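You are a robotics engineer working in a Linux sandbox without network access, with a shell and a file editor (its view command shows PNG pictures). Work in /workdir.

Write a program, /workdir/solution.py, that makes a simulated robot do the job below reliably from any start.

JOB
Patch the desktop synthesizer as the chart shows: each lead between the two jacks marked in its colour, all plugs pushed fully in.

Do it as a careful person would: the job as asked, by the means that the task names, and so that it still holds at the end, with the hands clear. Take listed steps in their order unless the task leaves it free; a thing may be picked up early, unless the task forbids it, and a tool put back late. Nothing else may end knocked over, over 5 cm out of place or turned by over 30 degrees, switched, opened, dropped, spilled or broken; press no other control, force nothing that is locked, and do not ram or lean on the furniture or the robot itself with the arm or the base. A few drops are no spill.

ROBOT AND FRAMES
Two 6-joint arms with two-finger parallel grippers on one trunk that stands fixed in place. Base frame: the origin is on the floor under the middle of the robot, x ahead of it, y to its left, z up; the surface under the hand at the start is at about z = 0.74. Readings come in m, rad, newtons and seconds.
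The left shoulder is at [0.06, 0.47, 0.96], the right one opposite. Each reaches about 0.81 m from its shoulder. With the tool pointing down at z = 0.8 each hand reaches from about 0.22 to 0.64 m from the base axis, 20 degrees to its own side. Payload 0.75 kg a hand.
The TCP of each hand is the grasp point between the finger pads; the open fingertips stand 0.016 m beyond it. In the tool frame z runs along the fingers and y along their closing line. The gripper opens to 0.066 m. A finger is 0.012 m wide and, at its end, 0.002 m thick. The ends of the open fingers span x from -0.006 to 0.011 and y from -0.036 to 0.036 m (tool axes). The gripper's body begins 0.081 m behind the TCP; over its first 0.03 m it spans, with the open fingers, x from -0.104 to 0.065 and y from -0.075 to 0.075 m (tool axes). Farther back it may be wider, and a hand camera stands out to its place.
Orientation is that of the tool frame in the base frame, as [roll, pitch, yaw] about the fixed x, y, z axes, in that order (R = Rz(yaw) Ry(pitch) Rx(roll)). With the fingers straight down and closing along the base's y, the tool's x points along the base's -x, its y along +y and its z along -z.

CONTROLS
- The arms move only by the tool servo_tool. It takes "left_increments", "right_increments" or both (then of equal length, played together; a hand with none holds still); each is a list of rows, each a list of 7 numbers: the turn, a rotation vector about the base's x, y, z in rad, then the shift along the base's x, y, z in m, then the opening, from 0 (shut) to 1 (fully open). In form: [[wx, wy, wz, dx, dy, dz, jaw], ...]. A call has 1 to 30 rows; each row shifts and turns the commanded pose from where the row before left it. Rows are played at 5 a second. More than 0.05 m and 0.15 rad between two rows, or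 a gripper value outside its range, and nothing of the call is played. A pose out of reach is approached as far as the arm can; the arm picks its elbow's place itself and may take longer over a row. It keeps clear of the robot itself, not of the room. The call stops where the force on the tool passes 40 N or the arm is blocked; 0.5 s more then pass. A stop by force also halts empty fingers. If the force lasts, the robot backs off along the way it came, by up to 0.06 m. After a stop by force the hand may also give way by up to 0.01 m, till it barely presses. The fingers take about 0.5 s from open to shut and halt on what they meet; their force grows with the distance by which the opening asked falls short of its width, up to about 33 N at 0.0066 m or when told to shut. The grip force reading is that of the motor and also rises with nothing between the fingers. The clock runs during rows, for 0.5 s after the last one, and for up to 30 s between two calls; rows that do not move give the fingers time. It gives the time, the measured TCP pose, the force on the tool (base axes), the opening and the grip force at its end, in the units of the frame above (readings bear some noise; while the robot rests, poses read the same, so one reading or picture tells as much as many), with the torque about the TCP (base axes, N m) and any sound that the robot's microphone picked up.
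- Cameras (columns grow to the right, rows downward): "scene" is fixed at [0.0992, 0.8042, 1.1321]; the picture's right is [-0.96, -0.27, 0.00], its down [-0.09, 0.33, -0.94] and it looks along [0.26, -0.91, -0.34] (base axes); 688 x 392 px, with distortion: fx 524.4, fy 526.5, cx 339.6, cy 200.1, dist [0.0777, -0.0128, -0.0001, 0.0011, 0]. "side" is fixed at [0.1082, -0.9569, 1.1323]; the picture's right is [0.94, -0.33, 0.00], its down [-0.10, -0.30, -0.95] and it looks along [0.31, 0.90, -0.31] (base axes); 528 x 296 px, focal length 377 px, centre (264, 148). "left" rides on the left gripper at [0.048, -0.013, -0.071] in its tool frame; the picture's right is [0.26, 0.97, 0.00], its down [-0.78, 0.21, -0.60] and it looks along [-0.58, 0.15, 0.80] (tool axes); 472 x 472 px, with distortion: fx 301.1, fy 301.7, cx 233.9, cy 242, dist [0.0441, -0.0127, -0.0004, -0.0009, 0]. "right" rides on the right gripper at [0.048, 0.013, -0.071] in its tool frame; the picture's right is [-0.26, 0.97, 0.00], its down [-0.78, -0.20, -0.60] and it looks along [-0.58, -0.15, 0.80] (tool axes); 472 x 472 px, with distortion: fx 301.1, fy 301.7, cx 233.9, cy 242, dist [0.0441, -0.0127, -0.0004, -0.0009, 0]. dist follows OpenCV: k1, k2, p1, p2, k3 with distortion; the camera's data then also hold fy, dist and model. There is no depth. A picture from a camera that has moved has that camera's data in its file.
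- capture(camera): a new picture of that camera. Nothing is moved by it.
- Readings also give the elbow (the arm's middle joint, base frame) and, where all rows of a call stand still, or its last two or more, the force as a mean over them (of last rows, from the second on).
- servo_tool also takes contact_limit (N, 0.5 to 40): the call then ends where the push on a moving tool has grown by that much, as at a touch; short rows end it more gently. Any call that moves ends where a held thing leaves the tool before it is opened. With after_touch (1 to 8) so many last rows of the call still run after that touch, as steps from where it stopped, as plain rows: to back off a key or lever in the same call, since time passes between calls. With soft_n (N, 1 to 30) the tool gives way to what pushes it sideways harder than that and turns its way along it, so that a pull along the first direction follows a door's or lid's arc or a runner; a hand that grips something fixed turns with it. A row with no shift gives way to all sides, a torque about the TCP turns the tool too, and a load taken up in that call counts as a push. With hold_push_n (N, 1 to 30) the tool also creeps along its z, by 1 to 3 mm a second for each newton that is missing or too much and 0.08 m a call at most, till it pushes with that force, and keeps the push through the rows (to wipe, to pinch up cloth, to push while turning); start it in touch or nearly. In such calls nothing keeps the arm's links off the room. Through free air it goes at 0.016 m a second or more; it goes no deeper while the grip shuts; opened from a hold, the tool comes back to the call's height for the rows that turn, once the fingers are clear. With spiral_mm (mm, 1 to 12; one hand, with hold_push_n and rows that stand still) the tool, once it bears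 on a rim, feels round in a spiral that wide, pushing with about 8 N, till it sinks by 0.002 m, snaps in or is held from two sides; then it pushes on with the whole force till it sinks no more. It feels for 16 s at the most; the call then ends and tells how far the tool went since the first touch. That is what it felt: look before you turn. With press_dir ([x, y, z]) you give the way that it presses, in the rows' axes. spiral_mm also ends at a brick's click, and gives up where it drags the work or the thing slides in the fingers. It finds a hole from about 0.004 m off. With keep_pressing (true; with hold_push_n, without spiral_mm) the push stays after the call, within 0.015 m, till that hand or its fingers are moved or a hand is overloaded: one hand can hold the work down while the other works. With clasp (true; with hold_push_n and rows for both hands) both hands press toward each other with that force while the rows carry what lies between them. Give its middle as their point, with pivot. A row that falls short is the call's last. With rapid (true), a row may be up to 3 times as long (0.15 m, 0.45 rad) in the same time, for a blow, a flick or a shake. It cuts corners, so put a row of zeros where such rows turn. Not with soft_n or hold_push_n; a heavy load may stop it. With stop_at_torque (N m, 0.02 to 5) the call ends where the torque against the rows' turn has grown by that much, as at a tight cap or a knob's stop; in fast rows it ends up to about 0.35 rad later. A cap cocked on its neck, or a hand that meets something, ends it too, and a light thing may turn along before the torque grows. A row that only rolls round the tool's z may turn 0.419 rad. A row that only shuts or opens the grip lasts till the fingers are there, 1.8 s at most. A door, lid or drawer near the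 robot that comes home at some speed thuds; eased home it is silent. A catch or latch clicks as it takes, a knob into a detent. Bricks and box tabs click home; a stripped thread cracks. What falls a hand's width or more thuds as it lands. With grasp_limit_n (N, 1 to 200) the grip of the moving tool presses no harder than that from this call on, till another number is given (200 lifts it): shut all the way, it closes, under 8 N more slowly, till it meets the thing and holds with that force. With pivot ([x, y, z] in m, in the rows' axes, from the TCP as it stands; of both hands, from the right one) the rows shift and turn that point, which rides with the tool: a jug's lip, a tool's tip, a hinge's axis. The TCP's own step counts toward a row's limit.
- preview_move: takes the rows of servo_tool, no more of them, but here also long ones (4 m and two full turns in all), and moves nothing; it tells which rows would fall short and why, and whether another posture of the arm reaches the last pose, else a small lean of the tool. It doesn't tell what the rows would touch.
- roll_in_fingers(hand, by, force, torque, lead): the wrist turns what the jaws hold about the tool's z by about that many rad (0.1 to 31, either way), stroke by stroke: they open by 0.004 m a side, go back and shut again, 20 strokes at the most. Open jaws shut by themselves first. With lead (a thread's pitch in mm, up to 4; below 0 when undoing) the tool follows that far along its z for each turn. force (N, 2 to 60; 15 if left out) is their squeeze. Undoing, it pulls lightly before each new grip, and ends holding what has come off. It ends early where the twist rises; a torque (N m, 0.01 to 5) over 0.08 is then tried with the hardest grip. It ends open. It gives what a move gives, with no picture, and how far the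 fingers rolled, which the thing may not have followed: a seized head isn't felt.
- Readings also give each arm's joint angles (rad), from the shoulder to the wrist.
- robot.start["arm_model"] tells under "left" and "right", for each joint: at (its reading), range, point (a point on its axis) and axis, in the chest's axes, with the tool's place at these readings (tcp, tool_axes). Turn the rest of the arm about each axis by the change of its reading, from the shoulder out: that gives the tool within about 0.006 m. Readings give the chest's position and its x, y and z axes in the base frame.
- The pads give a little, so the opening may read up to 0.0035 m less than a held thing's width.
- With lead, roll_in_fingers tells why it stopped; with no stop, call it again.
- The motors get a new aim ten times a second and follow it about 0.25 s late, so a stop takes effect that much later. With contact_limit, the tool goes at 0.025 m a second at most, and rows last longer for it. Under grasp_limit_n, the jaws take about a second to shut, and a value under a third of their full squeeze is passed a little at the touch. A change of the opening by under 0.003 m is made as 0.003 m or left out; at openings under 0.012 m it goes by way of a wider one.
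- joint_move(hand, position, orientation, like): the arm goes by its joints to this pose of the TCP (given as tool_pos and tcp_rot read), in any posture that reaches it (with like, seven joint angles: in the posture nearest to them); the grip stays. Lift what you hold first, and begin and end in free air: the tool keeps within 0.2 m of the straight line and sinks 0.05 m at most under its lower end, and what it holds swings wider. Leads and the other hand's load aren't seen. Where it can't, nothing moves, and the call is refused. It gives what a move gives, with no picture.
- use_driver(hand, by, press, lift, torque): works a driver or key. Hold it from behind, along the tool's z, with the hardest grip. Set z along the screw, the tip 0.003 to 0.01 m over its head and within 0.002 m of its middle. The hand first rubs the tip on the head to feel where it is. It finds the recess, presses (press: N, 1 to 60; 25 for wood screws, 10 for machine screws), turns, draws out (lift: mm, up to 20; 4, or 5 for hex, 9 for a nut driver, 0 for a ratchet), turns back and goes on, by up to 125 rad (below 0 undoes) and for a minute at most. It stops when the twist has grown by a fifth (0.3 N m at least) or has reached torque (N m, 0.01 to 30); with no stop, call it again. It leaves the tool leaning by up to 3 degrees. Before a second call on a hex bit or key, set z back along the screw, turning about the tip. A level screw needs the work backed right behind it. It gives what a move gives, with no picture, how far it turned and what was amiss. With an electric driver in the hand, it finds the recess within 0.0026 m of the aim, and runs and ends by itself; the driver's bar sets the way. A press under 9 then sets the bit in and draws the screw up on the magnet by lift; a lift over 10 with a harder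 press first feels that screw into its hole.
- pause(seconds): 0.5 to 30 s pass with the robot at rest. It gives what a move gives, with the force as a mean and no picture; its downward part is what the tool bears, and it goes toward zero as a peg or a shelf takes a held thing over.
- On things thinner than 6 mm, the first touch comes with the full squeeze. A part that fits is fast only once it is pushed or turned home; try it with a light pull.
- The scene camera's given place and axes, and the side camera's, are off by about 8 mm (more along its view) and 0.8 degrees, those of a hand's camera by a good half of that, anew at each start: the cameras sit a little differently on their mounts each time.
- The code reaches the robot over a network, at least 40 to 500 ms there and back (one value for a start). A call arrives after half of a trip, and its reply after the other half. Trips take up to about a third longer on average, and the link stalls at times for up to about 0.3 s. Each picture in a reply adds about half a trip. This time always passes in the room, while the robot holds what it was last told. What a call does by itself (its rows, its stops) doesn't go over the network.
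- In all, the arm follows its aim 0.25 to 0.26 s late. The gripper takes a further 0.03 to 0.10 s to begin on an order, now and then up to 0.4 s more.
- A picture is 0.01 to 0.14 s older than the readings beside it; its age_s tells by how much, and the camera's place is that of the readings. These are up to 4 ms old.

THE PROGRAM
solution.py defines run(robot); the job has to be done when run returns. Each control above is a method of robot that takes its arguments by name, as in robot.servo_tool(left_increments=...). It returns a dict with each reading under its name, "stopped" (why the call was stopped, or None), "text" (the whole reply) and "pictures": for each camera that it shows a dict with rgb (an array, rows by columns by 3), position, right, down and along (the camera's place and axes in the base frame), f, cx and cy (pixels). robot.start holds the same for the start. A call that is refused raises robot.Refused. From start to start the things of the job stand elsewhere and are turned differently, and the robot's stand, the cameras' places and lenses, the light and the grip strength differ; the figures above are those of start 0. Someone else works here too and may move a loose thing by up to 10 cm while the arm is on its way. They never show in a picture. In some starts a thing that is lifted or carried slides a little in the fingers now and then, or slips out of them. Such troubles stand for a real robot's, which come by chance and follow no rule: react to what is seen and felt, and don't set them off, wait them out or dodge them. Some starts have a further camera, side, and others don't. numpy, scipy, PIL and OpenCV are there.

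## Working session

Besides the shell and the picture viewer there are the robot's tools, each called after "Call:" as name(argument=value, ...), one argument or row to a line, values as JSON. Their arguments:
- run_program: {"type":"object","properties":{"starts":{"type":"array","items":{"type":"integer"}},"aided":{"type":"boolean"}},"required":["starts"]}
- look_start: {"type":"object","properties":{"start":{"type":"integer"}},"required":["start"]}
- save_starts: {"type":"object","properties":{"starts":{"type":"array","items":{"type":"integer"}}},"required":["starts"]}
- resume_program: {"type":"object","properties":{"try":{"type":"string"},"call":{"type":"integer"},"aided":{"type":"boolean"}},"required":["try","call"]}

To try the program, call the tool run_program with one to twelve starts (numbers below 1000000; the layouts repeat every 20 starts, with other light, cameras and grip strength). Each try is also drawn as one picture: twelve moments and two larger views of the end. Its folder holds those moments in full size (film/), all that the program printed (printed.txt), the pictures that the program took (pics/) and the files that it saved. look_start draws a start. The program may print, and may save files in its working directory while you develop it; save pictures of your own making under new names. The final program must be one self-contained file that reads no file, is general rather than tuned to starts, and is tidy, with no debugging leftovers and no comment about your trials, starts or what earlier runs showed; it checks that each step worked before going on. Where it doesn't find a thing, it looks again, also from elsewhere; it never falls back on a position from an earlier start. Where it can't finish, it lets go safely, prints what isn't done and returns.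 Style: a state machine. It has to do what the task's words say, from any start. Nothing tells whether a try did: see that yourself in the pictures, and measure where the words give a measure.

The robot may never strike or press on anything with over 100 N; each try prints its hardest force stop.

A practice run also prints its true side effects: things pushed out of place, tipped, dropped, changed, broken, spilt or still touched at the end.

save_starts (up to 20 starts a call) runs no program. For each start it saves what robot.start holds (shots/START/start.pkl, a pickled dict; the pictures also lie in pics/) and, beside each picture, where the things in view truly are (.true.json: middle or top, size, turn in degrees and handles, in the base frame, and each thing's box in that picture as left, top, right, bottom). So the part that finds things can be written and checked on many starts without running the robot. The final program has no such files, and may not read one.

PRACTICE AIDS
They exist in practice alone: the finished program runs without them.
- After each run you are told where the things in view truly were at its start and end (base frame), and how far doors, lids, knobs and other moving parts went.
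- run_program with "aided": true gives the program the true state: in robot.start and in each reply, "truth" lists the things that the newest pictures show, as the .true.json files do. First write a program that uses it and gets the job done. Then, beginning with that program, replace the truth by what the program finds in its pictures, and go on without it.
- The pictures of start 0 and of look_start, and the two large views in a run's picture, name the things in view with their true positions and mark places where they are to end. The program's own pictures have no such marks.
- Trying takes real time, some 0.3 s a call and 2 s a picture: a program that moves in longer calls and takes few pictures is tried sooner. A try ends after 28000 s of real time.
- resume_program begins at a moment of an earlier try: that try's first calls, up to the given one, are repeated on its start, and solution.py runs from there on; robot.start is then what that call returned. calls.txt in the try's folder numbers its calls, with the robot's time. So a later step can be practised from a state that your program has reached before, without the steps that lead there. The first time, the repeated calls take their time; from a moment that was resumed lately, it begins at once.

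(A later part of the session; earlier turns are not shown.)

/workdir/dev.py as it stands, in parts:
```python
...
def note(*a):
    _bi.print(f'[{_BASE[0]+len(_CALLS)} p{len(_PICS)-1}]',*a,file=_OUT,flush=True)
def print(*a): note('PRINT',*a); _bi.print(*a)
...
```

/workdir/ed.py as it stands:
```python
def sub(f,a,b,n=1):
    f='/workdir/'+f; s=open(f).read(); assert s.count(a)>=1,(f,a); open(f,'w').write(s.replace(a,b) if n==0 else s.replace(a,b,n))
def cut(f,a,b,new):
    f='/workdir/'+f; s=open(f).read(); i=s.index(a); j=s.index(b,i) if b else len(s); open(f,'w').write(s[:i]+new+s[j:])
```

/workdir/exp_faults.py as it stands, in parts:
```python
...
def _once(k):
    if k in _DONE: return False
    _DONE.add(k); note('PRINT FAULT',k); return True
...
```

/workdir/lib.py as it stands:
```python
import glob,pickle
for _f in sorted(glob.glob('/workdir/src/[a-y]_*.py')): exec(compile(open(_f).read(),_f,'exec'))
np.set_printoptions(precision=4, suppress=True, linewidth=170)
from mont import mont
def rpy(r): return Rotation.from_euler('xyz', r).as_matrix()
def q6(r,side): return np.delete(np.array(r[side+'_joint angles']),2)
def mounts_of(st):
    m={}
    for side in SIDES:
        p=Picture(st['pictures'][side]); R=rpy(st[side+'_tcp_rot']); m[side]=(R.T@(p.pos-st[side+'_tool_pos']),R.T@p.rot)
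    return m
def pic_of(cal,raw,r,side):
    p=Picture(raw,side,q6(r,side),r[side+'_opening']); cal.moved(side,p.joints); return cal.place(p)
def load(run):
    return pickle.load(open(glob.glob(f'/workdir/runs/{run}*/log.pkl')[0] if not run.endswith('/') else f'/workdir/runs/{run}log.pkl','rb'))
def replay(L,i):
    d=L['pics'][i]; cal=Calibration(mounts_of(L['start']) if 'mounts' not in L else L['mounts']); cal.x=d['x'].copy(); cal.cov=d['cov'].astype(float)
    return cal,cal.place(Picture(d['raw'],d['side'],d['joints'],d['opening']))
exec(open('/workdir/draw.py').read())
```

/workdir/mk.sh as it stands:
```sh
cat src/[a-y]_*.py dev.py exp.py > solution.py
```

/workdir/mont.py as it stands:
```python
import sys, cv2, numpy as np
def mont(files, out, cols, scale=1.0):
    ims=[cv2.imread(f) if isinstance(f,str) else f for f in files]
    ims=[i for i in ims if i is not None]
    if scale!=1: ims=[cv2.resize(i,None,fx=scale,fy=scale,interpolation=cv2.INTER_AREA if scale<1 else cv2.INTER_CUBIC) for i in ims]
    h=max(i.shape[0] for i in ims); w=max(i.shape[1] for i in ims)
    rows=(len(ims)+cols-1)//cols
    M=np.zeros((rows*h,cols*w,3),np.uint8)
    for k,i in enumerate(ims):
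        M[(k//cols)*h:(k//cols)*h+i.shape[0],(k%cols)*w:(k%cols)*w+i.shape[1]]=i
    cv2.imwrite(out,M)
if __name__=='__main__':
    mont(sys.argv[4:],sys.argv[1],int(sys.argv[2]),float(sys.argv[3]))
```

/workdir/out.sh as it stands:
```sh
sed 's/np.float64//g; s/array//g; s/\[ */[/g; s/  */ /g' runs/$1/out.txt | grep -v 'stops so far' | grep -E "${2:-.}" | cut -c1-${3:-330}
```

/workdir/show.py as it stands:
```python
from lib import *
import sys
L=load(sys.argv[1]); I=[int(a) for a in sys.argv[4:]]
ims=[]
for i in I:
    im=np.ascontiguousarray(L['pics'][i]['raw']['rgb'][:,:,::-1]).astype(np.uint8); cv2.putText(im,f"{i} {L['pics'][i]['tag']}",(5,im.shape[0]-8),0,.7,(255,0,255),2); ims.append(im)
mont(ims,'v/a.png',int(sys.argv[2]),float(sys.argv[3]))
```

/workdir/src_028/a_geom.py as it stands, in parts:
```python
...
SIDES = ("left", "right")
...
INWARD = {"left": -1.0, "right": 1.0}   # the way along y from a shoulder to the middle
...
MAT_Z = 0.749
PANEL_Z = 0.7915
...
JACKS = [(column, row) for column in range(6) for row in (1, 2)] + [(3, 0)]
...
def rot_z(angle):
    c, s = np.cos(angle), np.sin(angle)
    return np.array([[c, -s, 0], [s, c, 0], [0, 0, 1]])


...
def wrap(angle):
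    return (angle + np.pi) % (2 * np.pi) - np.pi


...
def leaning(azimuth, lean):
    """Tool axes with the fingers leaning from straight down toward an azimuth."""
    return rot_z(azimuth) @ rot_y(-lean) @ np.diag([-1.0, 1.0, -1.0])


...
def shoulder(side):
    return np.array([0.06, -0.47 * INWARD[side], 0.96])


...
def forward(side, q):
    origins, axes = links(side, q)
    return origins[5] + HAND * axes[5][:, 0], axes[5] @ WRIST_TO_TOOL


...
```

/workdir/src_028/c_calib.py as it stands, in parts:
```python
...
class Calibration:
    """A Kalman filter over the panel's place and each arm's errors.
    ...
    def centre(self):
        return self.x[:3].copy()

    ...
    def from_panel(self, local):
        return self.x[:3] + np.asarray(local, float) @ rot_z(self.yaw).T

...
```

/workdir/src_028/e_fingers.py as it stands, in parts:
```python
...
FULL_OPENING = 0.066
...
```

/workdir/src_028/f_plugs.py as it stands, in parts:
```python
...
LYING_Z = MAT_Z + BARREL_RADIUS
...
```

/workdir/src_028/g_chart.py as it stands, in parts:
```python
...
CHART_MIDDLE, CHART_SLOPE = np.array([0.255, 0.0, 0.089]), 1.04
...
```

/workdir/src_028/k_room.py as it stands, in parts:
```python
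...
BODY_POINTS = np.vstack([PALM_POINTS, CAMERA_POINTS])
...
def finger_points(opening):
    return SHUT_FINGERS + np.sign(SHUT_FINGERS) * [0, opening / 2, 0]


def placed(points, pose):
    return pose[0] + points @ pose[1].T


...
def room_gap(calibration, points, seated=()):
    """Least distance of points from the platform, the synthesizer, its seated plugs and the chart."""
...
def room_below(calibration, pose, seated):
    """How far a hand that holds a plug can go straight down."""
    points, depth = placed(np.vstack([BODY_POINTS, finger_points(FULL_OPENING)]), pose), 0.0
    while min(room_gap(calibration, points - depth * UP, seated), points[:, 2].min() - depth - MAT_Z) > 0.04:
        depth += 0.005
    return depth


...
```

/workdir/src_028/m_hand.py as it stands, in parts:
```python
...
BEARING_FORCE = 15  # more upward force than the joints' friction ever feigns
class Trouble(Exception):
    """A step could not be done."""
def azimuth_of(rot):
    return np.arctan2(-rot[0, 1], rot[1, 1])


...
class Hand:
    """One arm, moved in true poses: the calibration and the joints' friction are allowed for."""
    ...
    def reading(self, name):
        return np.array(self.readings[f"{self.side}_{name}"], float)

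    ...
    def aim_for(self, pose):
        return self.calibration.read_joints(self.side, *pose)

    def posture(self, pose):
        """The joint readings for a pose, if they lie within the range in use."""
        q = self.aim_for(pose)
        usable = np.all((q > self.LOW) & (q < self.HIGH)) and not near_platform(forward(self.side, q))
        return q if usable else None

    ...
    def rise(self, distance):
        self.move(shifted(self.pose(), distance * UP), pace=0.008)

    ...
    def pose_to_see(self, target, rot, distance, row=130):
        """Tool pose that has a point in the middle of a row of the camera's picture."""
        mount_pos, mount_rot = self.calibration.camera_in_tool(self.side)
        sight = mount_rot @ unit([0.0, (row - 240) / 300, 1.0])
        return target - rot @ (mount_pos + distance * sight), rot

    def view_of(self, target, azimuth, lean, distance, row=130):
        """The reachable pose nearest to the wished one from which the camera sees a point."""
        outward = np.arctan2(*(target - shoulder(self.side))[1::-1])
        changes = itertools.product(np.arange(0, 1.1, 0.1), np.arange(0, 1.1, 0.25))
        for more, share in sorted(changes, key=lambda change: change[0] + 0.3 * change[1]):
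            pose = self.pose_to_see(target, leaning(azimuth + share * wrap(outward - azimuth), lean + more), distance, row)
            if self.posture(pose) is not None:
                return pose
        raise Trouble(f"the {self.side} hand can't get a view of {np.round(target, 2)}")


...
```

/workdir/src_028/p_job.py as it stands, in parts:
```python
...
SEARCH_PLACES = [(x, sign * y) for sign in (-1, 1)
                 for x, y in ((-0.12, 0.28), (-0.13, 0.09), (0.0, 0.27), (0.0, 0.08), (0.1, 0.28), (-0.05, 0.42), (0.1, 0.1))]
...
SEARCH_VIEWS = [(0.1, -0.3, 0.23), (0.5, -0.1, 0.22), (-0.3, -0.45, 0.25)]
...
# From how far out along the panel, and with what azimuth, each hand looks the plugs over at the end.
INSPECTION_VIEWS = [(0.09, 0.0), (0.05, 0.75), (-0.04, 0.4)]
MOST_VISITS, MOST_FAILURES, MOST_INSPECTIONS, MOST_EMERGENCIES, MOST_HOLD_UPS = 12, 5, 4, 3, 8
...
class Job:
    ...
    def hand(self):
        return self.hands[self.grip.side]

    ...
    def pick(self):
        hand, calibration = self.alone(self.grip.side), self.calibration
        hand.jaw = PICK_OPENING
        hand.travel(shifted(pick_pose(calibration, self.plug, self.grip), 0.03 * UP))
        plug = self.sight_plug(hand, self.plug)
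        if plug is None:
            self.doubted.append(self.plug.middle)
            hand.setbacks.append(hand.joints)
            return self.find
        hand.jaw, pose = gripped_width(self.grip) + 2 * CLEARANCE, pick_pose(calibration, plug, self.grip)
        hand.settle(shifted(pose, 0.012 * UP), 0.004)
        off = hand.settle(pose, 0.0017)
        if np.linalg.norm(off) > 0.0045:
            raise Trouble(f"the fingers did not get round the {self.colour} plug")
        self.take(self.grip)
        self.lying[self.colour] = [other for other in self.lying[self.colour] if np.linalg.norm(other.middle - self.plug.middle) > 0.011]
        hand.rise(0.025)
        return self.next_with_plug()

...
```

```bash
cd /workdir; python3 - <<'E'
from lib import *
L=load('028_start68/')
for k in (140,141,142,143,144,156,157,158,159):
    n,kw,r=L['calls'][k]
    if n=='servo_tool': print(k+1,r['right_tool_pos'],r['right_ft_force'],r['right_moment'],r['right_opening'],r['right_finger_force'],np.round(kw['right_increments'][0],4),len(kw['right_increments']))
E
python3 show.py 028_start68/ 3 1 43 44 48; sh out.sh 028_start62 . 250 | grep -B9 -A14 "draw_out";  sh out.sh 028_start70 . 250 | grep -B14 -A8 "draw_out"
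```

```text
142 [0.3143, -0.22, 0.7793] [-2.8, -3.4, 3.5] [-0.17, 0.07, -0.14] 0.0155 0.0 [ 0.0091  0.0122  0.024  -0.0017 -0.002  -0.0129  0.2348] 6
143 [0.3129, -0.2206, 0.7672] [-7.5, -6.3, 10.0] [-0.01, 0.15, -0.03] 0.0162 1.3 [-0.0238  0.0156  0.0195 -0.0116 -0.0058 -0.0088  0.2348] 6
144 [0.3143, -0.2211, 0.7672] [-1.2, -2.6, -0.1] [0.17, 0.03, 0.11] 0.0085 0.1 [0. 0. 0. 0. 0. 0. 0.] 2
145 [0.3135, -0.2213, 0.767] [0.8, 0.6, 2.2] [-0.21, -0.05, 0.02] 0.0214 0.0 [0.     0.     0.     0.     0.     0.     0.3333] 2
157 [0.3138, -0.2183, 0.7788] [-3.7, -3.8, 3.4] [-0.22, 0.06, -0.12] 0.016 0.1 [ 0.0103  0.0002 -0.0233 -0.0037  0.0019 -0.0111  0.2348] 6
158 [0.3129, -0.2203, 0.7668] [-2.9, -3.9, 3.4] [-0.18, 0.12, -0.07] 0.016 0.1 [-0.0164  0.0187  0.0181 -0.0119 -0.0067 -0.0089  0.2348] 6
159 [0.3134, -0.2198, 0.767] [-3.5, -3.8, 1.5] [-0.02, -0.02, 0.07] 0.0022 23.5 [0. 0. 0. 0. 0. 0. 0.] 2
160 [0.315, -0.2184, 0.794] [0.2, -0.3, -5.2] [0.19, -0.13, 0.11] 0.0022 23.2 [ 0.0191 -0.0134 -0.0036  0.0028  0.0037  0.0159  0.    ] 5
[485 p146] settle [1.9 1.8 2.2]
[486 p146] settle [-0.6 -0.4 0.5]
[488 p148] meas 1+3+ [[60, 20], [59, 21]] 4 tip [0.3 -0.1 3.3] tilt [0.3 -0. ] held 48.3 [-6.9 1. 0. ] 
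[488 p148] #119 land 
[496 p150] meas 1+2- [[41, 12]] 4 tip [1.6 -0. -6.9] tilt [-0.2 0.3] held 48.3 [-6.9 1. 0. ] 
[496 p150] push 1.5/1(1.0,-0.3) 1.9/3(1.7,-0.2) 3.0/4(1.8,-0.2) 4.1/5(2.0,-0.2) 4.6/6(1.8,-0.3) 7.1/6(1.5,-0.5)
[496 p150] #120 press 
[508 p152] meas 0-2- [[27, 19], [31, 0]] 6 tip [1.1 0.1 -9.6] tilt [-0.2 0.2] held 48.8 [-6.9 1.2 0. ] 
[508 p152] push 7.5/9(1.7,-0.2) 7.7/12(1.8,0.1) 7.8/15(1.8,0.1) 8.1/17(1.9,0.0) 8.2/20(1.9,0.0) 8.6/23(1.7,-0.3) 9.0/26(1.7,-0.4) 9.5/28(1.8,-0.2) 9.9/31(1.8,-0.2)
[508 p152] #121 draw_out 
[514 p152] push -2.3/-2(-0.3,-0.1) -8.1/-1(-0.1,-0.6) -13.1/-1(0.3,-0.8) -17.3/-2(-0.1,-1.1)
[514 p152] #122 carry 
[516 p152] #123 watch az-0.0
[519 p154] meas 1+0- [[59, 16]] 0 tip [-3.4 -1.4 16.6] tilt [-0.5 -0.6] held 48.8 [-6.9 1.2 0. ] 
[522 p156] meas 1+3+ [[57, 20]] 2 tip [-4. -1.5 17.2] tilt [-1.9 -0.6] held 50.2 [-6. 0.8 -0. ] 
[525 p158] meas 1+2- [[56, 24], [56, 19]] 4 tip [-3.9 -2. 16.9] tilt [-2.5 -0.7] held 50.8 [-6.1 0.2 -0.1] 
[528 p160] meas 1+3+ [[57, 15]] 4 tip [-4.1 -2.1 16.6] tilt [-2.5 -0.7] held 50.8 [-6.1 0.2 -0.1] 
[528 p160] #124 line_up az-0.0
[529 p160] settle [2. 2.6 3.4]
[531 p160] settle [1. -0.4 1.9] [0.2 0.5 -0.3]
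[533 p162] meas 1+3+ [[58, 13]] 4 tip [0.2 0.9 2.8] tilt [0.1 -0.1] held 50.8 [-6.1 0.2 -0.1] 
[533 p162] #125 land 
[539 p164] meas 1+3+ [[40, 11]] 4 tip [0.6 0. -6.5] tilt [-0.1 0.2] held 50.8 [-6.1 0.2 -0.1] 
[539 p164] push 2.0/1(0.5,-0.1) 2.6/2(0.8,-0.1) 3.5/3(0.9,-0.2) 6.5/3(0.6,-0.2)
[323 p99] settle [-0.1 -0.7 -0.7]
[325 p101] meas 0-1- [[38, 14]] 2 tip [-0.3 -0.8 2.3] tilt [-0.1 -0.2] held 49.6 [-6.3 -0.8 -0.2] 
[325 p101] #79 watch az0.1
[328 p103] meas 0-2- [[36, 5]] 2 tip [0.1 0. 2.5] tilt [-0.3 0.1] held 49.6 [-6.3 -0.8 -0.2] 
[331 p105] meas 0-2- [[36, 7]] 2 tip [0.5 0.2 2.4] tilt [-0.2 0.1] held 49.6 [-6.3 -0.8 -0.2] 
[331 p105] #80 line_up az0.1
[333 p105] settle [-1. -1.3 -0.4] [-0.4 0.4 -0.2]
[335 p107] meas 0-3+ [[32, 8]] 2 tip [-0.3 0.5 2.8] tilt [0.1 0.1] held 49.6 [-6.3 -0.8 -0.2] 
[335 p107] #81 land 
[344 p109] meas 0-2- [[28, 16]] 2 tip [2.2 0.3 -6.1] tilt [0.1 0.3] held 49.6 [-6.3 -0.8 -0.2] 
[344 p109] push 1.2/1(0.7,0.1) 1.8/2(0.8,0.0) 3.0/3(1.1,0.4) 3.3/4(1.5,0.5) 3.6/5(2.0,0.2) 3.9/6(2.4,0.3) 6.1/7(2.2,0.2)
[344 p109] #82 press 
[359 p111] meas 0-2- [[26, 13]] 2 tip [1.9 0.4 -8.3] tilt [0.3 0. ] held 49.6 [-6.3 -0.8 -0.2] 
[359 p111] push 6.2/9(2.2,0.4) 6.2/11(2.2,0.5) 6.3/13(2.1,0.5) 6.4/15(2.1,0.5) 6.6/17(2.3,0.6) 7.1/19(2.0,0.4) 7.2/21(2.0,0.4) 7.2/23(2.0,0.4) 7.4/26(2.0,0.4) 7.6/28(2.0,0.3) 7.8/30(2.0,0.4) 8.2/32(1.9,0.3)
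[359 p111] #83 draw_out 
[366 p111] push -0.2/-3(-0.0,-0.2) -1.6/-5(-0.3,-0.5) -8.3/-4(0.2,0.2) -15.1/-3(0.8,0.9) -19.6/-3(0.2,-0.3)
[366 p111] #84 carry 
[368 p111] #85 watch az0.1
[371 p113] meas 1+2+ [[37, 14]] 0 tip [-3.1 -1.4 19.5] tilt [-0.3 -0.2] held 49.6 [-6.3 -0.8 -0.2] 
[374 p115] meas 1+1- [[39, 21]] 2 tip [-4.6 -1.5 19.1] tilt [-4.9 -0.4] held 54.1 [-6. -2. -0.1] 
[377 p117] meas 1+2- [[41, 22], [41, 22]] 4 tip [-4.6 -0.8 18.6] tilt [-4. -0.2] held 53.3 [-5.9 -1.6 -0.1] 
[380 p119] meas 1+3+ [[44, 30], [43, 28]] 6 tip [-4.9 -1.2 18.1] tilt [-3.9 -0.3] held 53.1 [-5.8 -1.5 -0.1] 
[380 p119] #86 line_up az0.1
```

View /workdir/v/a.png

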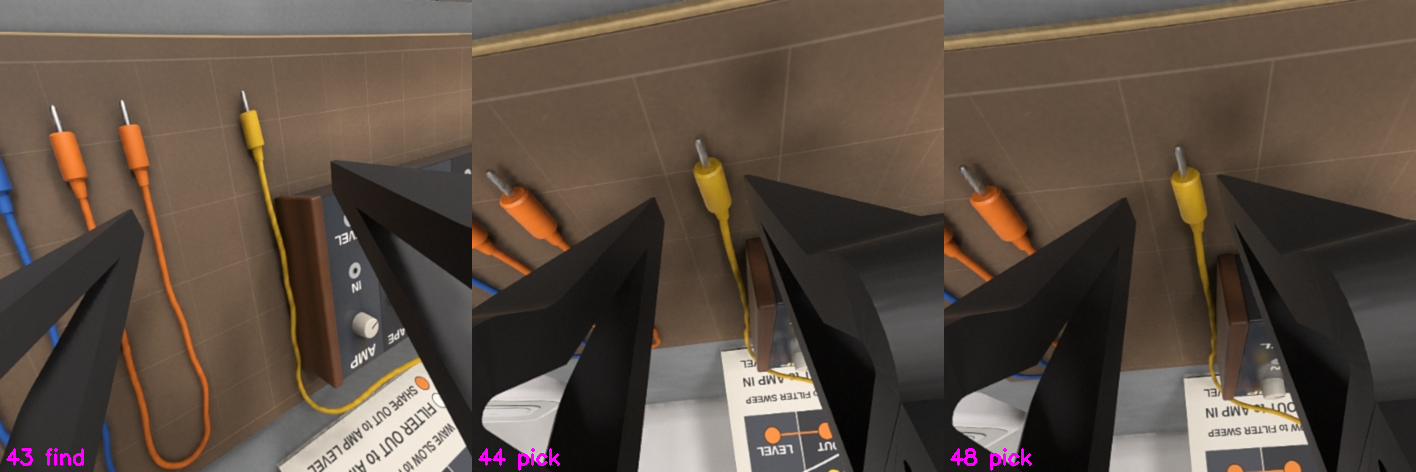

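```bash
cd /workdir; cat > t65.py <<'E'
from lib import *
import glob
R={}; CAL=[]
for d in sorted(glob.glob('runs/028*/'))+sorted(glob.glob('runs/024*/')):
    L=pickle.load(open(d+'log.pkl','rb'))
    for i,p in enumerate(L['pics']):
        if p['tag'] in('survey','study_chart','inspect','find_panel','find'):
            pos,rot=forward(p['side'],p['joints']); az=azimuth_of(rot); z=rot[:,2]@rot_z(az)
            R.setdefault(p['tag'],[]).append([np.arctan2(z[0],-z[2]),pos[2]])
    p=L['pics'][-1]; CAL.append((d,L['mounts'],p['x']))
pickle.dump(CAL,open('cals.pkl','wb'))
for k,v in R.items(): v=np.array(v); print(k,len(v),np.percentile(v[:,0],[0,10,50,90,99,100]).round(2),v[:,1].min().round(3))
E
python3 t65.py; cat > t66.py <<'E'
from lib import *
for d,m,x in pickle.load(open('cals.pkl','rb')):
    c=Calibration(m); c.x=x; out=[]
    for side in SIDES:
        h=Hand(None,side,c,{})
        for y,az in INSPECTION_VIEWS:
            t=c.from_panel([0,-INWARD[side]*y,0.01]); want=az*INWARD[side]
            try:
                p=h.view_of(t,want,0.7,0.22); a=azimuth_of(p[1]); z=p[1][:,2]@rot_z(a); q=h.aim_for(p)
                out.append(f"{np.arctan2(z[0],-z[2]):.1f}/{a*INWARD[side]:+.1f}/{room_gap(c,placed(np.vstack([BODY_POINTS,finger_points(FULL_OPENING)]),p))*1000:3.0f}/q{q[3]:+.1f},{q[4]:.1f}")
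            except Trouble: out.append('      none           ')
    print(d[9:-1],c.centre[:2].round(2),' '.join(out))
E
python3 t66.py
```

```text
survey 193 [-0.57 -0.51  0.08  0.58  0.62  0.63] 0.853
study_chart 33 [0.57 0.58 0.69 0.77 0.86 0.87] 1.044
find 594 [-0.86 -0.37 -0.3   0.12  0.46  0.73] 0.847
inspect 239 [-0.23  0.27  0.69  0.73  0.87  0.89] 0.868
find_panel 36 [0.35 0.36 0.43 0.48 0.49 0.5 ] 0.926
start60 [ 0.35 -0.07] 0.7/+0.0/ 79/q-0.8,1.1 0.7/+0.8/ 81/q-0.9,0.4 0.7/+0.4/ 79/q-0.7,0.9 0.7/-0.0/ 77/q-0.9,1.0 0.7/+0.8/ 79/q-1.1,0.2 0.7/+0.4/ 77/q-1.0,0.7
start61 [ 0.45 -0.03] 0.7/+0.0/ 90/q-0.9,0.9 0.9/+0.8/ 68/q-2.6,0.2 0.7/+0.4/ 87/q-0.8,0.7 0.7/-0.0/ 90/q-0.9,0.8       none            0.7/+0.4/ 87/q-0.8,0.6
start62 [ 0.45 -0.04] 0.7/+0.0/ 94/q-0.8,0.9 0.7/+0.8/ 91/q-0.4,0.3 0.7/+0.4/ 91/q-0.7,0.8 0.7/-0.0/ 98/q-0.9,0.8       none            0.7/+0.4/ 94/q-0.9,0.6
start63 [0.4  0.03] 0.7/+0.0/ 86/q-0.9,0.9 0.9/+0.8/ 63/q-2.6,0.4 0.7/+0.4/ 88/q-0.9,0.7 0.7/-0.0/ 85/q-0.9,1.0 0.7/+0.8/ 92/q-0.8,0.3 0.7/+0.4/ 86/q-0.8,0.8
start64 [ 0.46 -0.02] 0.7/+0.0/ 95/q-0.8,0.9 0.7/+0.8/ 92/q-0.3,0.3 0.7/+0.4/ 92/q-0.7,0.7 0.7/-0.0/ 90/q-0.9,0.8       none            0.7/+0.4/ 86/q-0.8,0.6
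start65 [ 0.46 -0.03] 0.7/+0.0/ 94/q-0.9,0.9 0.7/+0.8/ 90/q-0.5,0.3 0.7/+0.4/ 91/q-0.8,0.8 0.7/-0.0/101/q-0.8,0.9 0.7/+0.8/ 95/q-0.2,0.2 0.7/+0.4/ 96/q-0.7,0.7
start66 [ 0.46 -0.02] 0.7/+0.0/ 95/q-0.9,0.9 0.7/+0.8/ 92/q-0.3,0.3 0.7/+0.4/ 92/q-0.7,0.7 0.7/-0.0/101/q-0.9,0.9       none            0.7/+0.4/ 95/q-0.8,0.7
start67 [0.41 0.02] 0.7/+0.0/ 89/q-0.9,0.8 0.9/+0.8/ 68/q-2.7,0.3 0.7/+0.4/ 86/q-0.9,0.6 0.7/-0.0/ 86/q-0.8,1.0 0.7/+0.8/ 91/q-0.7,0.2 0.7/+0.4/ 87/q-0.8,0.8
start68 [ 0.45 -0.03] 0.7/+0.0/103/q-0.8,1.0 0.7/+0.8/ 96/q-0.5,0.3 0.7/+0.4/ 97/q-0.8,0.8 0.7/-0.0/ 97/q-0.9,0.9       none            0.7/+0.4/ 93/q-0.8,0.7
start69 [ 0.45 -0.01] 0.7/+0.0/ 97/q-0.7,0.9 0.7/+0.8/ 92/q-0.4,0.2 0.7/+0.4/ 93/q-0.6,0.7 0.7/-0.0/100/q-0.9,0.9       none            0.7/+0.4/ 95/q-0.8,0.7
start70 [ 0.45 -0.07] 0.7/+0.0/ 87/q-0.7,1.0 0.7/+0.8/ 85/q-0.4,0.3 0.7/+0.4/ 85/q-0.6,0.9 0.7/-0.0/ 94/q-1.0,0.8       none            0.7/+0.4/ 88/q-0.9,0.6
start71 [ 0.46 -0.13] 0.7/+0.0/ 96/q-0.7,1.2 0.7/+0.8/ 93/q-0.4,0.5 0.7/+0.6/ 93/q-0.5,0.9 0.7/-0.0/ 88/q-1.1,0.6 0.9/+0.8/ 65/q+2.6,0.4 0.7/+0.4/ 84/q-1.1,0.4
start40 [ 0.35 -0.07] 0.7/+0.0/ 79/q-0.8,1.1 0.7/+0.8/ 80/q-0.9,0.4 0.7/+0.4/ 79/q-0.7,0.9 0.7/-0.0/ 81/q-0.9,1.0 0.7/+0.8/ 85/q-1.0,0.2 0.7/+0.4/ 81/q-0.9,0.7
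start41 [ 0.46 -0.03] 0.7/+0.0/ 95/q-0.9,0.9 0.9/+0.8/ 68/q-2.6,0.2 0.7/+0.4/ 90/q-0.8,0.7 0.7/-0.0/100/q-0.9,0.8       none            0.7/+0.4/ 96/q-0.8,0.6
start43 [0.4  0.03] 0.7/+0.0/ 85/q-0.9,0.9 0.9/+0.8/ 65/q-2.6,0.4 0.7/+0.4/ 88/q-0.9,0.7 0.7/-0.0/ 83/q-0.9,1.0 0.7/+0.8/ 87/q-0.8,0.3 0.7/+0.4/ 85/q-0.8,0.8
start45 [ 0.46 -0.03] 0.7/+0.0/102/q-0.9,0.9 0.7/+0.8/ 96/q-0.5,0.3 0.7/+0.4/ 97/q-0.8,0.8 0.7/-0.0/ 92/q-0.8,0.9       none            0.7/+0.4/ 89/q-0.7,0.7
start46 [ 0.46 -0.02] 0.7/+0.0/105/q-0.9,0.9 0.7/+0.8/ 99/q-0.4,0.3 0.7/+0.4/100/q-0.8,0.8 0.7/-0.0/101/q-0.9,0.8       none            0.7/+0.4/ 92/q-0.9,0.6
start49 [ 0.45 -0.01] 0.7/+0.0/ 92/q-0.7,0.9 0.9/+0.8/ 69/q-2.5,0.3 0.7/+0.4/ 89/q-0.6,0.7 0.7/-0.0/ 99/q-0.9,0.9       none            0.7/+0.4/ 96/q-0.8,0.7
start50 [ 0.45 -0.07] 0.7/+0.0/ 98/q-0.7,1.0 0.7/+0.8/ 94/q-0.4,0.3 0.7/+0.4/ 94/q-0.6,0.9 0.7/-0.0/101/q-1.0,0.8       none            0.7/+0.4/ 96/q-0.9,0.6
start51 [ 0.46 -0.13] 0.7/+0.0/100/q-0.7,1.2 0.7/+0.8/ 94/q-0.5,0.5 0.7/+0.4/ 95/q-0.6,1.1 0.7/-0.0/ 98/q-1.1,0.7 0.9/+0.8/ 67/q+2.6,0.4 0.7/+0.4/ 92/q-1.1,0.4
start53 [ 0.5  -0.09] 0.7/+0.0/100/q-0.8,1.0 0.7/+0.8/ 94/q-0.3,0.4 0.7/+0.4/ 95/q-0.6,0.9 0.7/-0.0/ 96/q-1.0,0.7 0.9/+0.8/ 67/q+2.6,0.3 0.7/+0.4/ 90/q-0.9,0.5
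start55 [0.46 0.03] 0.7/+0.0/ 95/q-0.9,0.8       none            0.7/+0.4/ 89/q-0.8,0.6 0.7/-0.0/ 95/q-0.8,0.9 0.7/+0.8/ 92/q-0.4,0.2 0.7/+0.4/ 92/q-0.7,0.7
start58 [ 0.45 -0.02] 0.7/+0.0/ 96/q-0.9,0.9       none            0.7/+0.4/ 93/q-0.8,0.7 0.7/-0.0/ 94/q-1.0,0.8       none            0.7/+0.4/ 89/q-0.9,0.6
start59 [ 0.45 -0.02] 0.7/+0.0/ 95/q-0.9,0.9 0.7/+0.8/ 89/q-0.6,0.2 0.7/+0.4/ 90/q-0.8,0.7 0.7/-0.0/ 99/q-0.9,0.9       none            0.7/+0.4/ 94/q-0.8,0.7
```

```bash
cd /workdir; python3 - <<'E'
from ed import *
sub('src/m_hand.py','''        changes = itertools.product(np.arange(0, 1.1, 0.1), np.arange(0, 1.1, 0.25))
        for more, share in sorted(changes, key=lambda change: change[0] + 0.3 * change[1]):''','''        changes = itertools.product(np.arange(-0.4, 1.05 - lean, 0.1), np.arange(0, 1.1, 0.25))
        for more, share in sorted(changes, key=lambda change: max(change[0], -1.5 * change[0]) + 0.3 * change[1]):''')
sub('src/p_job.py','(0.05, 0.75)','(0.05, 0.65)')
sub('src/p_job.py','''            raise Trouble(f"the fingers did not get round the {self.colour} plug")
''','''            raise Trouble(f"the fingers did not get round the {self.colour} plug")
        if hand.reading("ft_force")[2] > BEARING_FORCE / 2:
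            hand.rise(0.001)
''')
E
cat > t66.py <<'E'
from lib import *
import collections
d,m,x=pickle.load(open('cals.pkl','rb'))[1]
rng=np.random.default_rng(0); bad=collections.Counter(); gaps=collections.defaultdict(list); N=0
CAL=pickle.load(open('cals.pkl','rb'))
for k in range(60):
    d,m,x=CAL[k%len(CAL)]; c=Calibration(m); c.x=x.copy(); c.x[0]=rng.uniform(.33,.53); c.x[1]=rng.uniform(-.15,.08); c.x[3]=rng.uniform(-.06,.06)
    for side in SIDES:
        h=Hand(None,side,c,{}); o=-INWARD[side]
        V={f'insp{i}':([0,o*y,0.01],az,0.7,0.22,130) for i,(y,az) in enumerate(INSPECTION_VIEWS)}
        V['panel']=([0,0.02*o,0],0.26,0.45,0.27,130)
        V.update(s1=([0,0.05*o,0],-0.3,0.55,0.24,100),s2=([-0.03,0.15*o,0],0,-0.45,0.2,150),s3=([-0.115,0.28*o,LYING_Z-PANEL_Z],0,-0.5,0.2,120))
        for i,(l,dd,r) in enumerate(((0.6, 0.38, 90), (0.5, 0.36, 75), (0.75, 0.38, 155), (0.8, 0.33, 110))): V[f'chart{i}']=(CHART_MIDDLE,0.1,l,dd,r)
        for i,pl in enumerate(SEARCH_PLACES):
            y=c.from_panel([*pl,0])[1]
            if abs(y)<0.15 or (y>0)==(side=='left'):
                for j,v in enumerate(SEARCH_VIEWS): V[f'search{i}_{j}']=([*pl,LYING_Z-PANEL_Z],*v,130)
        for n,(loc,az,lean,dist,row) in V.items():
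            try:
                p=h.view_of(c.from_panel(loc),az*INWARD[side],lean,dist,row); P=placed(np.vstack([BODY_POINTS,finger_points(FULL_OPENING)]),p)
                gaps[n].append(min(room_gap(c,P,[j for j in JACKS] if n[:2] not in('s1','s2','s3') else ()),P[:,2].min()-MAT_Z))
            except Trouble: bad[n]+=1; print(n,side,c.centre[:2].round(2))
print(bad); print({n:int(min(g)*1000) for n,g in gaps.items()})
E
python3 t66.py | tail -30
```

```text
Counter()
{'insp0': 50, 'insp1': 34, 'insp2': 39, 'panel': 89, 's1': 105, 's2': 78, 's3': 78, 'chart0': 198, 'chart1': 178, 'chart2': 165, 'chart3': 152, 'search7_0': 62, 'search7_1': 34, 'search7_2': 83, 'search8_0': 36, 'search8_1': 27, 'search8_2': 52, 'search9_0': 57, 'search9_1': 63, 'search9_2': 55, 'search10_0': 14, 'search10_1': 5, 'search10_2': 32, 'search11_0': 30, 'search11_1': 30, 'search11_2': 50, 'search12_0': 116, 'search12_1': 80, 'search12_2': 135, 'search13_0': 3, 'search13_1': -2, 'search13_2': 1, 'search0_0': 69, 'search0_1': 39, 'search0_2': 91, 'search1_0': 40, 'search1_1': 31, 'search1_2': 55, 'search2_0': 100, 'search2_1': 100, 'search2_2': 111, 'search3_0': 12, 'search3_1': 3, 'search3_2': 31, 'search4_0': 40, 'search4_1': 84, 'search4_2': 63, 'search5_0': 119, 'search5_1': 80, 'search5_2': 141, 'search6_0': 3, 'search6_1': -3, 'search6_2': 4}
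```

```bash
cd /workdir; python3 - <<'E'
from ed import *
cut('src/m_hand.py','''        """The reachable pose nearest to the wished''','''        raise Trouble(f"the {self.side} hand can't get a view''','''        """The pose within reach, and with room round it, that is nearest to the wished one for seeing a point."""
        outward = np.arctan2(*(target - shoulder(self.side))[1::-1])
        changes = itertools.product(np.arange(-0.4, 1.05 - lean, 0.1), np.arange(0, 1.1, 0.25), (0.0, 0.03, 0.06))
        for more, share, farther in sorted(changes, key=lambda change: max(0, -2.5 * change[0]) + np.dot(change, (1, 0.3, 10))):
            pose = self.pose_to_see(target, leaning(azimuth + share * wrap(outward - azimuth), lean + more), distance + farther, row)
            if self.posture(pose) is not None and room_gap(self.calibration, placed(OPEN_HAND, pose), JACKS) > 0.02:
                return pose
''')
sub('src/k_room.py','''def placed(points''','''OPEN_HAND = np.vstack([BODY_POINTS, finger_points(FULL_OPENING)])


def placed(points''')
for f in ('src/k_room.py','src/n_plan.py'):
    s=open(f).read(); print(f,s.count('placed(np.vstack([BODY_POINTS, finger_points(FULL_OPENING)]), '))
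    sub(f,'placed(np.vstack([BODY_POINTS, finger_points(FULL_OPENING)]), ','placed(OPEN_HAND, ',0)
E
python3 t66.py | tail; cat src/e_fingers.py; sed -n 60,153p src/a_geom.py
```

```text
src/k_room.py 1
src/n_plan.py 2
Counter()
{'insp0': 50, 'insp1': 34, 'insp2': 39, 'panel': 89, 's1': 105, 's2': 78, 's3': 78, 'chart0': 198, 'chart1': 178, 'chart2': 165, 'chart3': 152, 'search7_0': 62, 'search7_1': 34, 'search7_2': 83, 'search8_0': 36, 'search8_1': 27, 'search8_2': 52, 'search9_0': 57, 'search9_1': 63, 'search9_2': 55, 'search10_0': 20, 'search10_1': 20, 'search10_2': 32, 'search11_0': 30, 'search11_1': 30, 'search11_2': 50, 'search12_0': 116, 'search12_1': 80, 'search12_2': 135, 'search13_0': 20, 'search13_1': 20, 'search13_2': 21, 'search0_0': 69, 'search0_1': 39, 'search0_2': 91, 'search1_0': 40, 'search1_1': 31, 'search1_2': 55, 'search2_0': 100, 'search2_1': 100, 'search2_2': 111, 'search3_0': 21, 'search3_1': 20, 'search3_2': 31, 'search4_0': 40, 'search4_1': 84, 'search4_2': 63, 'search5_0': 119, 'search5_1': 80, 'search5_2': 141, 'search6_0': 20, 'search6_1': 21, 'search6_2': 21}


# --------------------------------------------------------------------------
# Seeing the fingers
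# --------------------------------------------------------------------------

# A fingertip in tool axes: its two corners, its thickness, and how it widens toward the hand.
TIP_FRONT, TIP_BACK, TIP_Z, TIP_THICKNESS = 0.0072, -0.0026, 0.016, 0.002
FRONT_SLOPE, OUTER_SLOPE, BACK_SLOPE, INNER_SLOPE = 0.217, 0.413, 0.346, 0.093
FULL_OPENING = 0.066
PAD = np.array([0.0023, 0.0, 0.0095])   # where a held plug's axis crosses the fingertips


def finger_edges(opening, sign):
    """The three edges of a finger's outline as its hand's camera sees it: start, run, way inward."""
    inner = sign * opening / 2
    return [(np.array([TIP_FRONT, inner + sign * TIP_THICKNESS, TIP_Z]),
             0.02 * np.array([FRONT_SLOPE, sign * OUTER_SLOPE, -1.0]), np.array([-1.0, 0.0, 0.0])),
            (np.array([TIP_FRONT, inner, TIP_Z]),
             np.array([TIP_BACK - TIP_FRONT, 0.0, 0.0]), np.array([0.0, sign, -1.0])),
            (np.array([TIP_BACK, inner, TIP_Z]),
             0.035 * np.array([-BACK_SLOPE, sign * INNER_SLOPE, -1.0]), np.array([0.0, sign, 0.0]))]


def edge_pixels(picture, points, runs, inward, pose=None):
    """Pixels of points on an outline, and the outline's outward normals there."""
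    pixels = picture.pixels(points, pose)
    along = unit(picture.pixels(points + 1e-4 * unit(runs), pose) - pixels + 1e-9)
    normals = np.column_stack([along[:, 1], -along[:, 0]])
    within = picture.pixels(points + 1e-4 * inward, pose) - pixels
    return pixels, normals * -np.sign((within * normals).sum(axis=1))[:, None]


def find_edges(picture, image, pixels, normals, reach):
    """The steepest rise of an image along each normal: its pixel and its height."""
    offsets = np.arange(-reach - 1, reach + 1.01, 0.5)
    profiles = picture.sample(image, pixels[:, None] + offsets[None, :, None] * normals[:, None])
    index, height = strongest(profiles[:, 4:] - profiles[:, :-4])
    return pixels + (0.5 * index - reach)[:, None] * normals, height * picture.inside(pixels)


def behind_fingers(picture, pixels, margin):
    """Which pixels are covered by the fingers, or lie within a margin of them."""
    covered = np.zeros(np.shape(pixels)[:-1], bool)
    for sign in (-1, 1):
        starts, runs, inward = map(np.array, zip(*finger_edges(picture.opening, sign)))
        middles, normals = edge_pixels(picture, starts + runs / 2, runs, inward, picture.mount)
        covered |= (((pixels[..., None, :] - middles) * normals).sum(axis=-1) < margin).all(axis=-1)
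    return covered


def finger_mask(picture):
    return behind_fingers(picture, np.dstack(np.indices(picture.grey.shape)[::-1]), 2)


def measure_fingers(calibration, picture):
    """Correct the camera's mount with the dark fingers' outline against a lighter ground."""
    samples = [(start + share * run, run, inward) for sign in (-1, 1)
               for start, run, inward in finger_edges(picture.opening, sign)
               for share in np.linspace(0.15, 0.85, 8)]
    points, runs, inward = map(np.array, zip(*samples))
    pixels, normals = edge_pixels(picture, points, runs, inward, picture.mount)
    smooth = cv2.GaussianBlur(picture.grey, (0, 0), 1.0)
    shifts = np.mgrid[-30:31, -30:31].reshape(2, -1).T
    for finger in np.split(np.arange(len(points)), 2):
        trial = pixels[finger] + shifts[:, None]
        outer, inner = (picture.sample(smooth, trial + way * normals[finger]) + 15 for way in (2, -2))
        pixels[finger] += shifts[np.clip(np.log(outer / inner), -0.1, 0.3).sum(axis=1).argmax()]
    pixels, heights = find_edges(picture, smooth, pixels, normals, 4)
    good = heights > 6
    if good.sum() < 30:
        return False
    return np.median(np.abs(calibration.saw_fingers(picture, points[good], pixels[good], normals[good]))) < 1


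def turn_between(start, end):
    """Rotation vector, in the base's axes, that takes one orientation to another."""
    return Rotation.from_matrix(end @ start.T).as_rotvec()


def unit(vector):
    vector = np.asarray(vector, float)
    return vector / np.linalg.norm(vector, axis=-1, keepdims=True)


def wrap(angle):
    return (angle + np.pi) % (2 * np.pi) - np.pi


def heading(azimuth):
    return np.array([np.cos(azimuth), np.sin(azimuth), 0.0])


def leaning(azimuth, lean):
    """Tool axes with the fingers leaning from straight down toward an azimuth."""
    return rot_z(azimuth) @ rot_y(-lean) @ np.diag([-1.0, 1.0, -1.0])


UPPER_ARM = np.array([0.05955, 0.0, 0.3])
FOREARM = 0.3
HAND = 0.1997
WRIST_RANGE = 0.12, 0.6     # from the shoulder; with a straighter elbow, friction would read as a great force
WRIST_TO_TOOL = np.array([[0.0, 0.0, 1.0], [0.0, 1.0, 0.0], [-1.0, 0.0, 0.0]])


def shoulder(side):
    return np.array([0.06, -0.47 * INWARD[side], 0.96])


def links(side, q):
    """Origin and axes of each of the six links."""
    sign = INWARD[side]
    base = rot_z(sign * q[0])
    upper = base @ rot_y(q[1])
    fore = upper @ rot_y(q[2] - np.pi / 2)
    roll = fore @ rot_x(sign * q[3])
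    pitch = roll @ rot_y(q[4])
    hand = pitch @ rot_x(sign * q[5])
    start = shoulder(side)
    elbow = start + upper @ UPPER_ARM
    wrist = elbow + FOREARM * fore[:, 0]
    return [start, start, elbow, wrist, wrist, wrist], [base, upper, fore, roll, pitch, hand]


def forward(side, q):
    origins, axes = links(side, q)
    return origins[5] + HAND * axes[5][:, 0], axes[5] @ WRIST_TO_TOOL


def inverse(side, pos, rot):
    """Joint angles (elbow up, wrist bent forward) for a tool pose; out of reach, for the nearest one."""
    sign = INWARD[side]
    wrist = pos - HAND * rot[:, 2] - shoulder(side)
    span, upper = np.clip(np.linalg.norm(wrist), *WRIST_RANGE), np.linalg.norm(UPPER_ARM)
    wrist = span * unit(wrist)
    azimuth, out = np.arctan2(wrist[1], wrist[0]), np.hypot(wrist[0], wrist[1])
    cosine = (upper ** 2 + span ** 2 - FOREARM ** 2) / (2 * upper * span)
    rise = np.arctan2(wrist[2], out) + np.arccos(cosine)
    slope = np.arctan2(wrist[2] - upper * np.sin(rise), out - upper * np.cos(rise))
    lean = np.arctan2(UPPER_ARM[2], UPPER_ARM[0]) - rise
    m = (rot_z(azimuth) @ rot_y(-slope)).T @ rot @ WRIST_TO_TOOL.T
    return np.array([sign * azimuth, lean, np.pi / 2 - slope - lean,
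                     sign * np.arctan2(m[1, 0], -m[2, 0]), np.arccos(np.clip(m[0, 0], -1, 1)),
                     sign * np.arctan2(m[0, 1], m[0, 2])])


def hinges(side, q):
    """A point on each joint's axis, and the axis."""
    origins, axes = links(side, q)
    sign = INWARD[side]
    return np.array(origins), np.array([sign * axes[0][:, 2], axes[1][:, 1], axes[2][:, 1],
                                        sign * axes[3][:, 0], axes[4][:, 1], sign * axes[5][:, 0]])


def downward_torques(side, q, point):
    """The torque about each joint of one newton that acts downward at a point."""
    origins, axes = hinges(side, q)
    return -np.cross(axes, point - origins)[:, 2]


def gravity_torques(side, q):
    """Rough load on each joint in N m; the joints flex in proportion to it."""
    origins, axes = links(side, q)
    masses = [(1, 0.80, (0.02, 0, 0.226)), (2, 1.11, (0.148, 0, 0)),
              (4, 0.41, (0.047, 0, 0.011)), (5, 0.59, (0.113, 0, 0.024))]
    return sum(9.81 * mass * downward_torques(side, q, origins[link] + axes[link] @ centre) * (np.arange(6) <= link)
               for link, mass, centre in masses)
```

```bash
cd /workdir; cp exp_faults.py exp.py; cat >> exp.py <<'E'
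PLAN=dict(half=(7,),drop_over=(3,),drop_high=(10,),slide_low=(),slide_high=(),skip=())
_SH={1:(0.03,-0.06,0.15),5:(-0.008,0.012,0.03),9:(0.006,-0.008,-0.03)}
_H=HALT
def HALT(job,name):
    k=len(job.seated)
    if name=='carry' and k in _SH and _once(('shift',k)):
        note('  panel was',job.calibration.x[:4]); job.calibration.x[[0,1,3]]+=_SH[k]
    if name in('choose','find_panel') and job.visits['recover']: note('  panel',name,job.calibration.x[:4])
    return _H(job,name)
E
sh mk.sh
```

```text
(no output)
```

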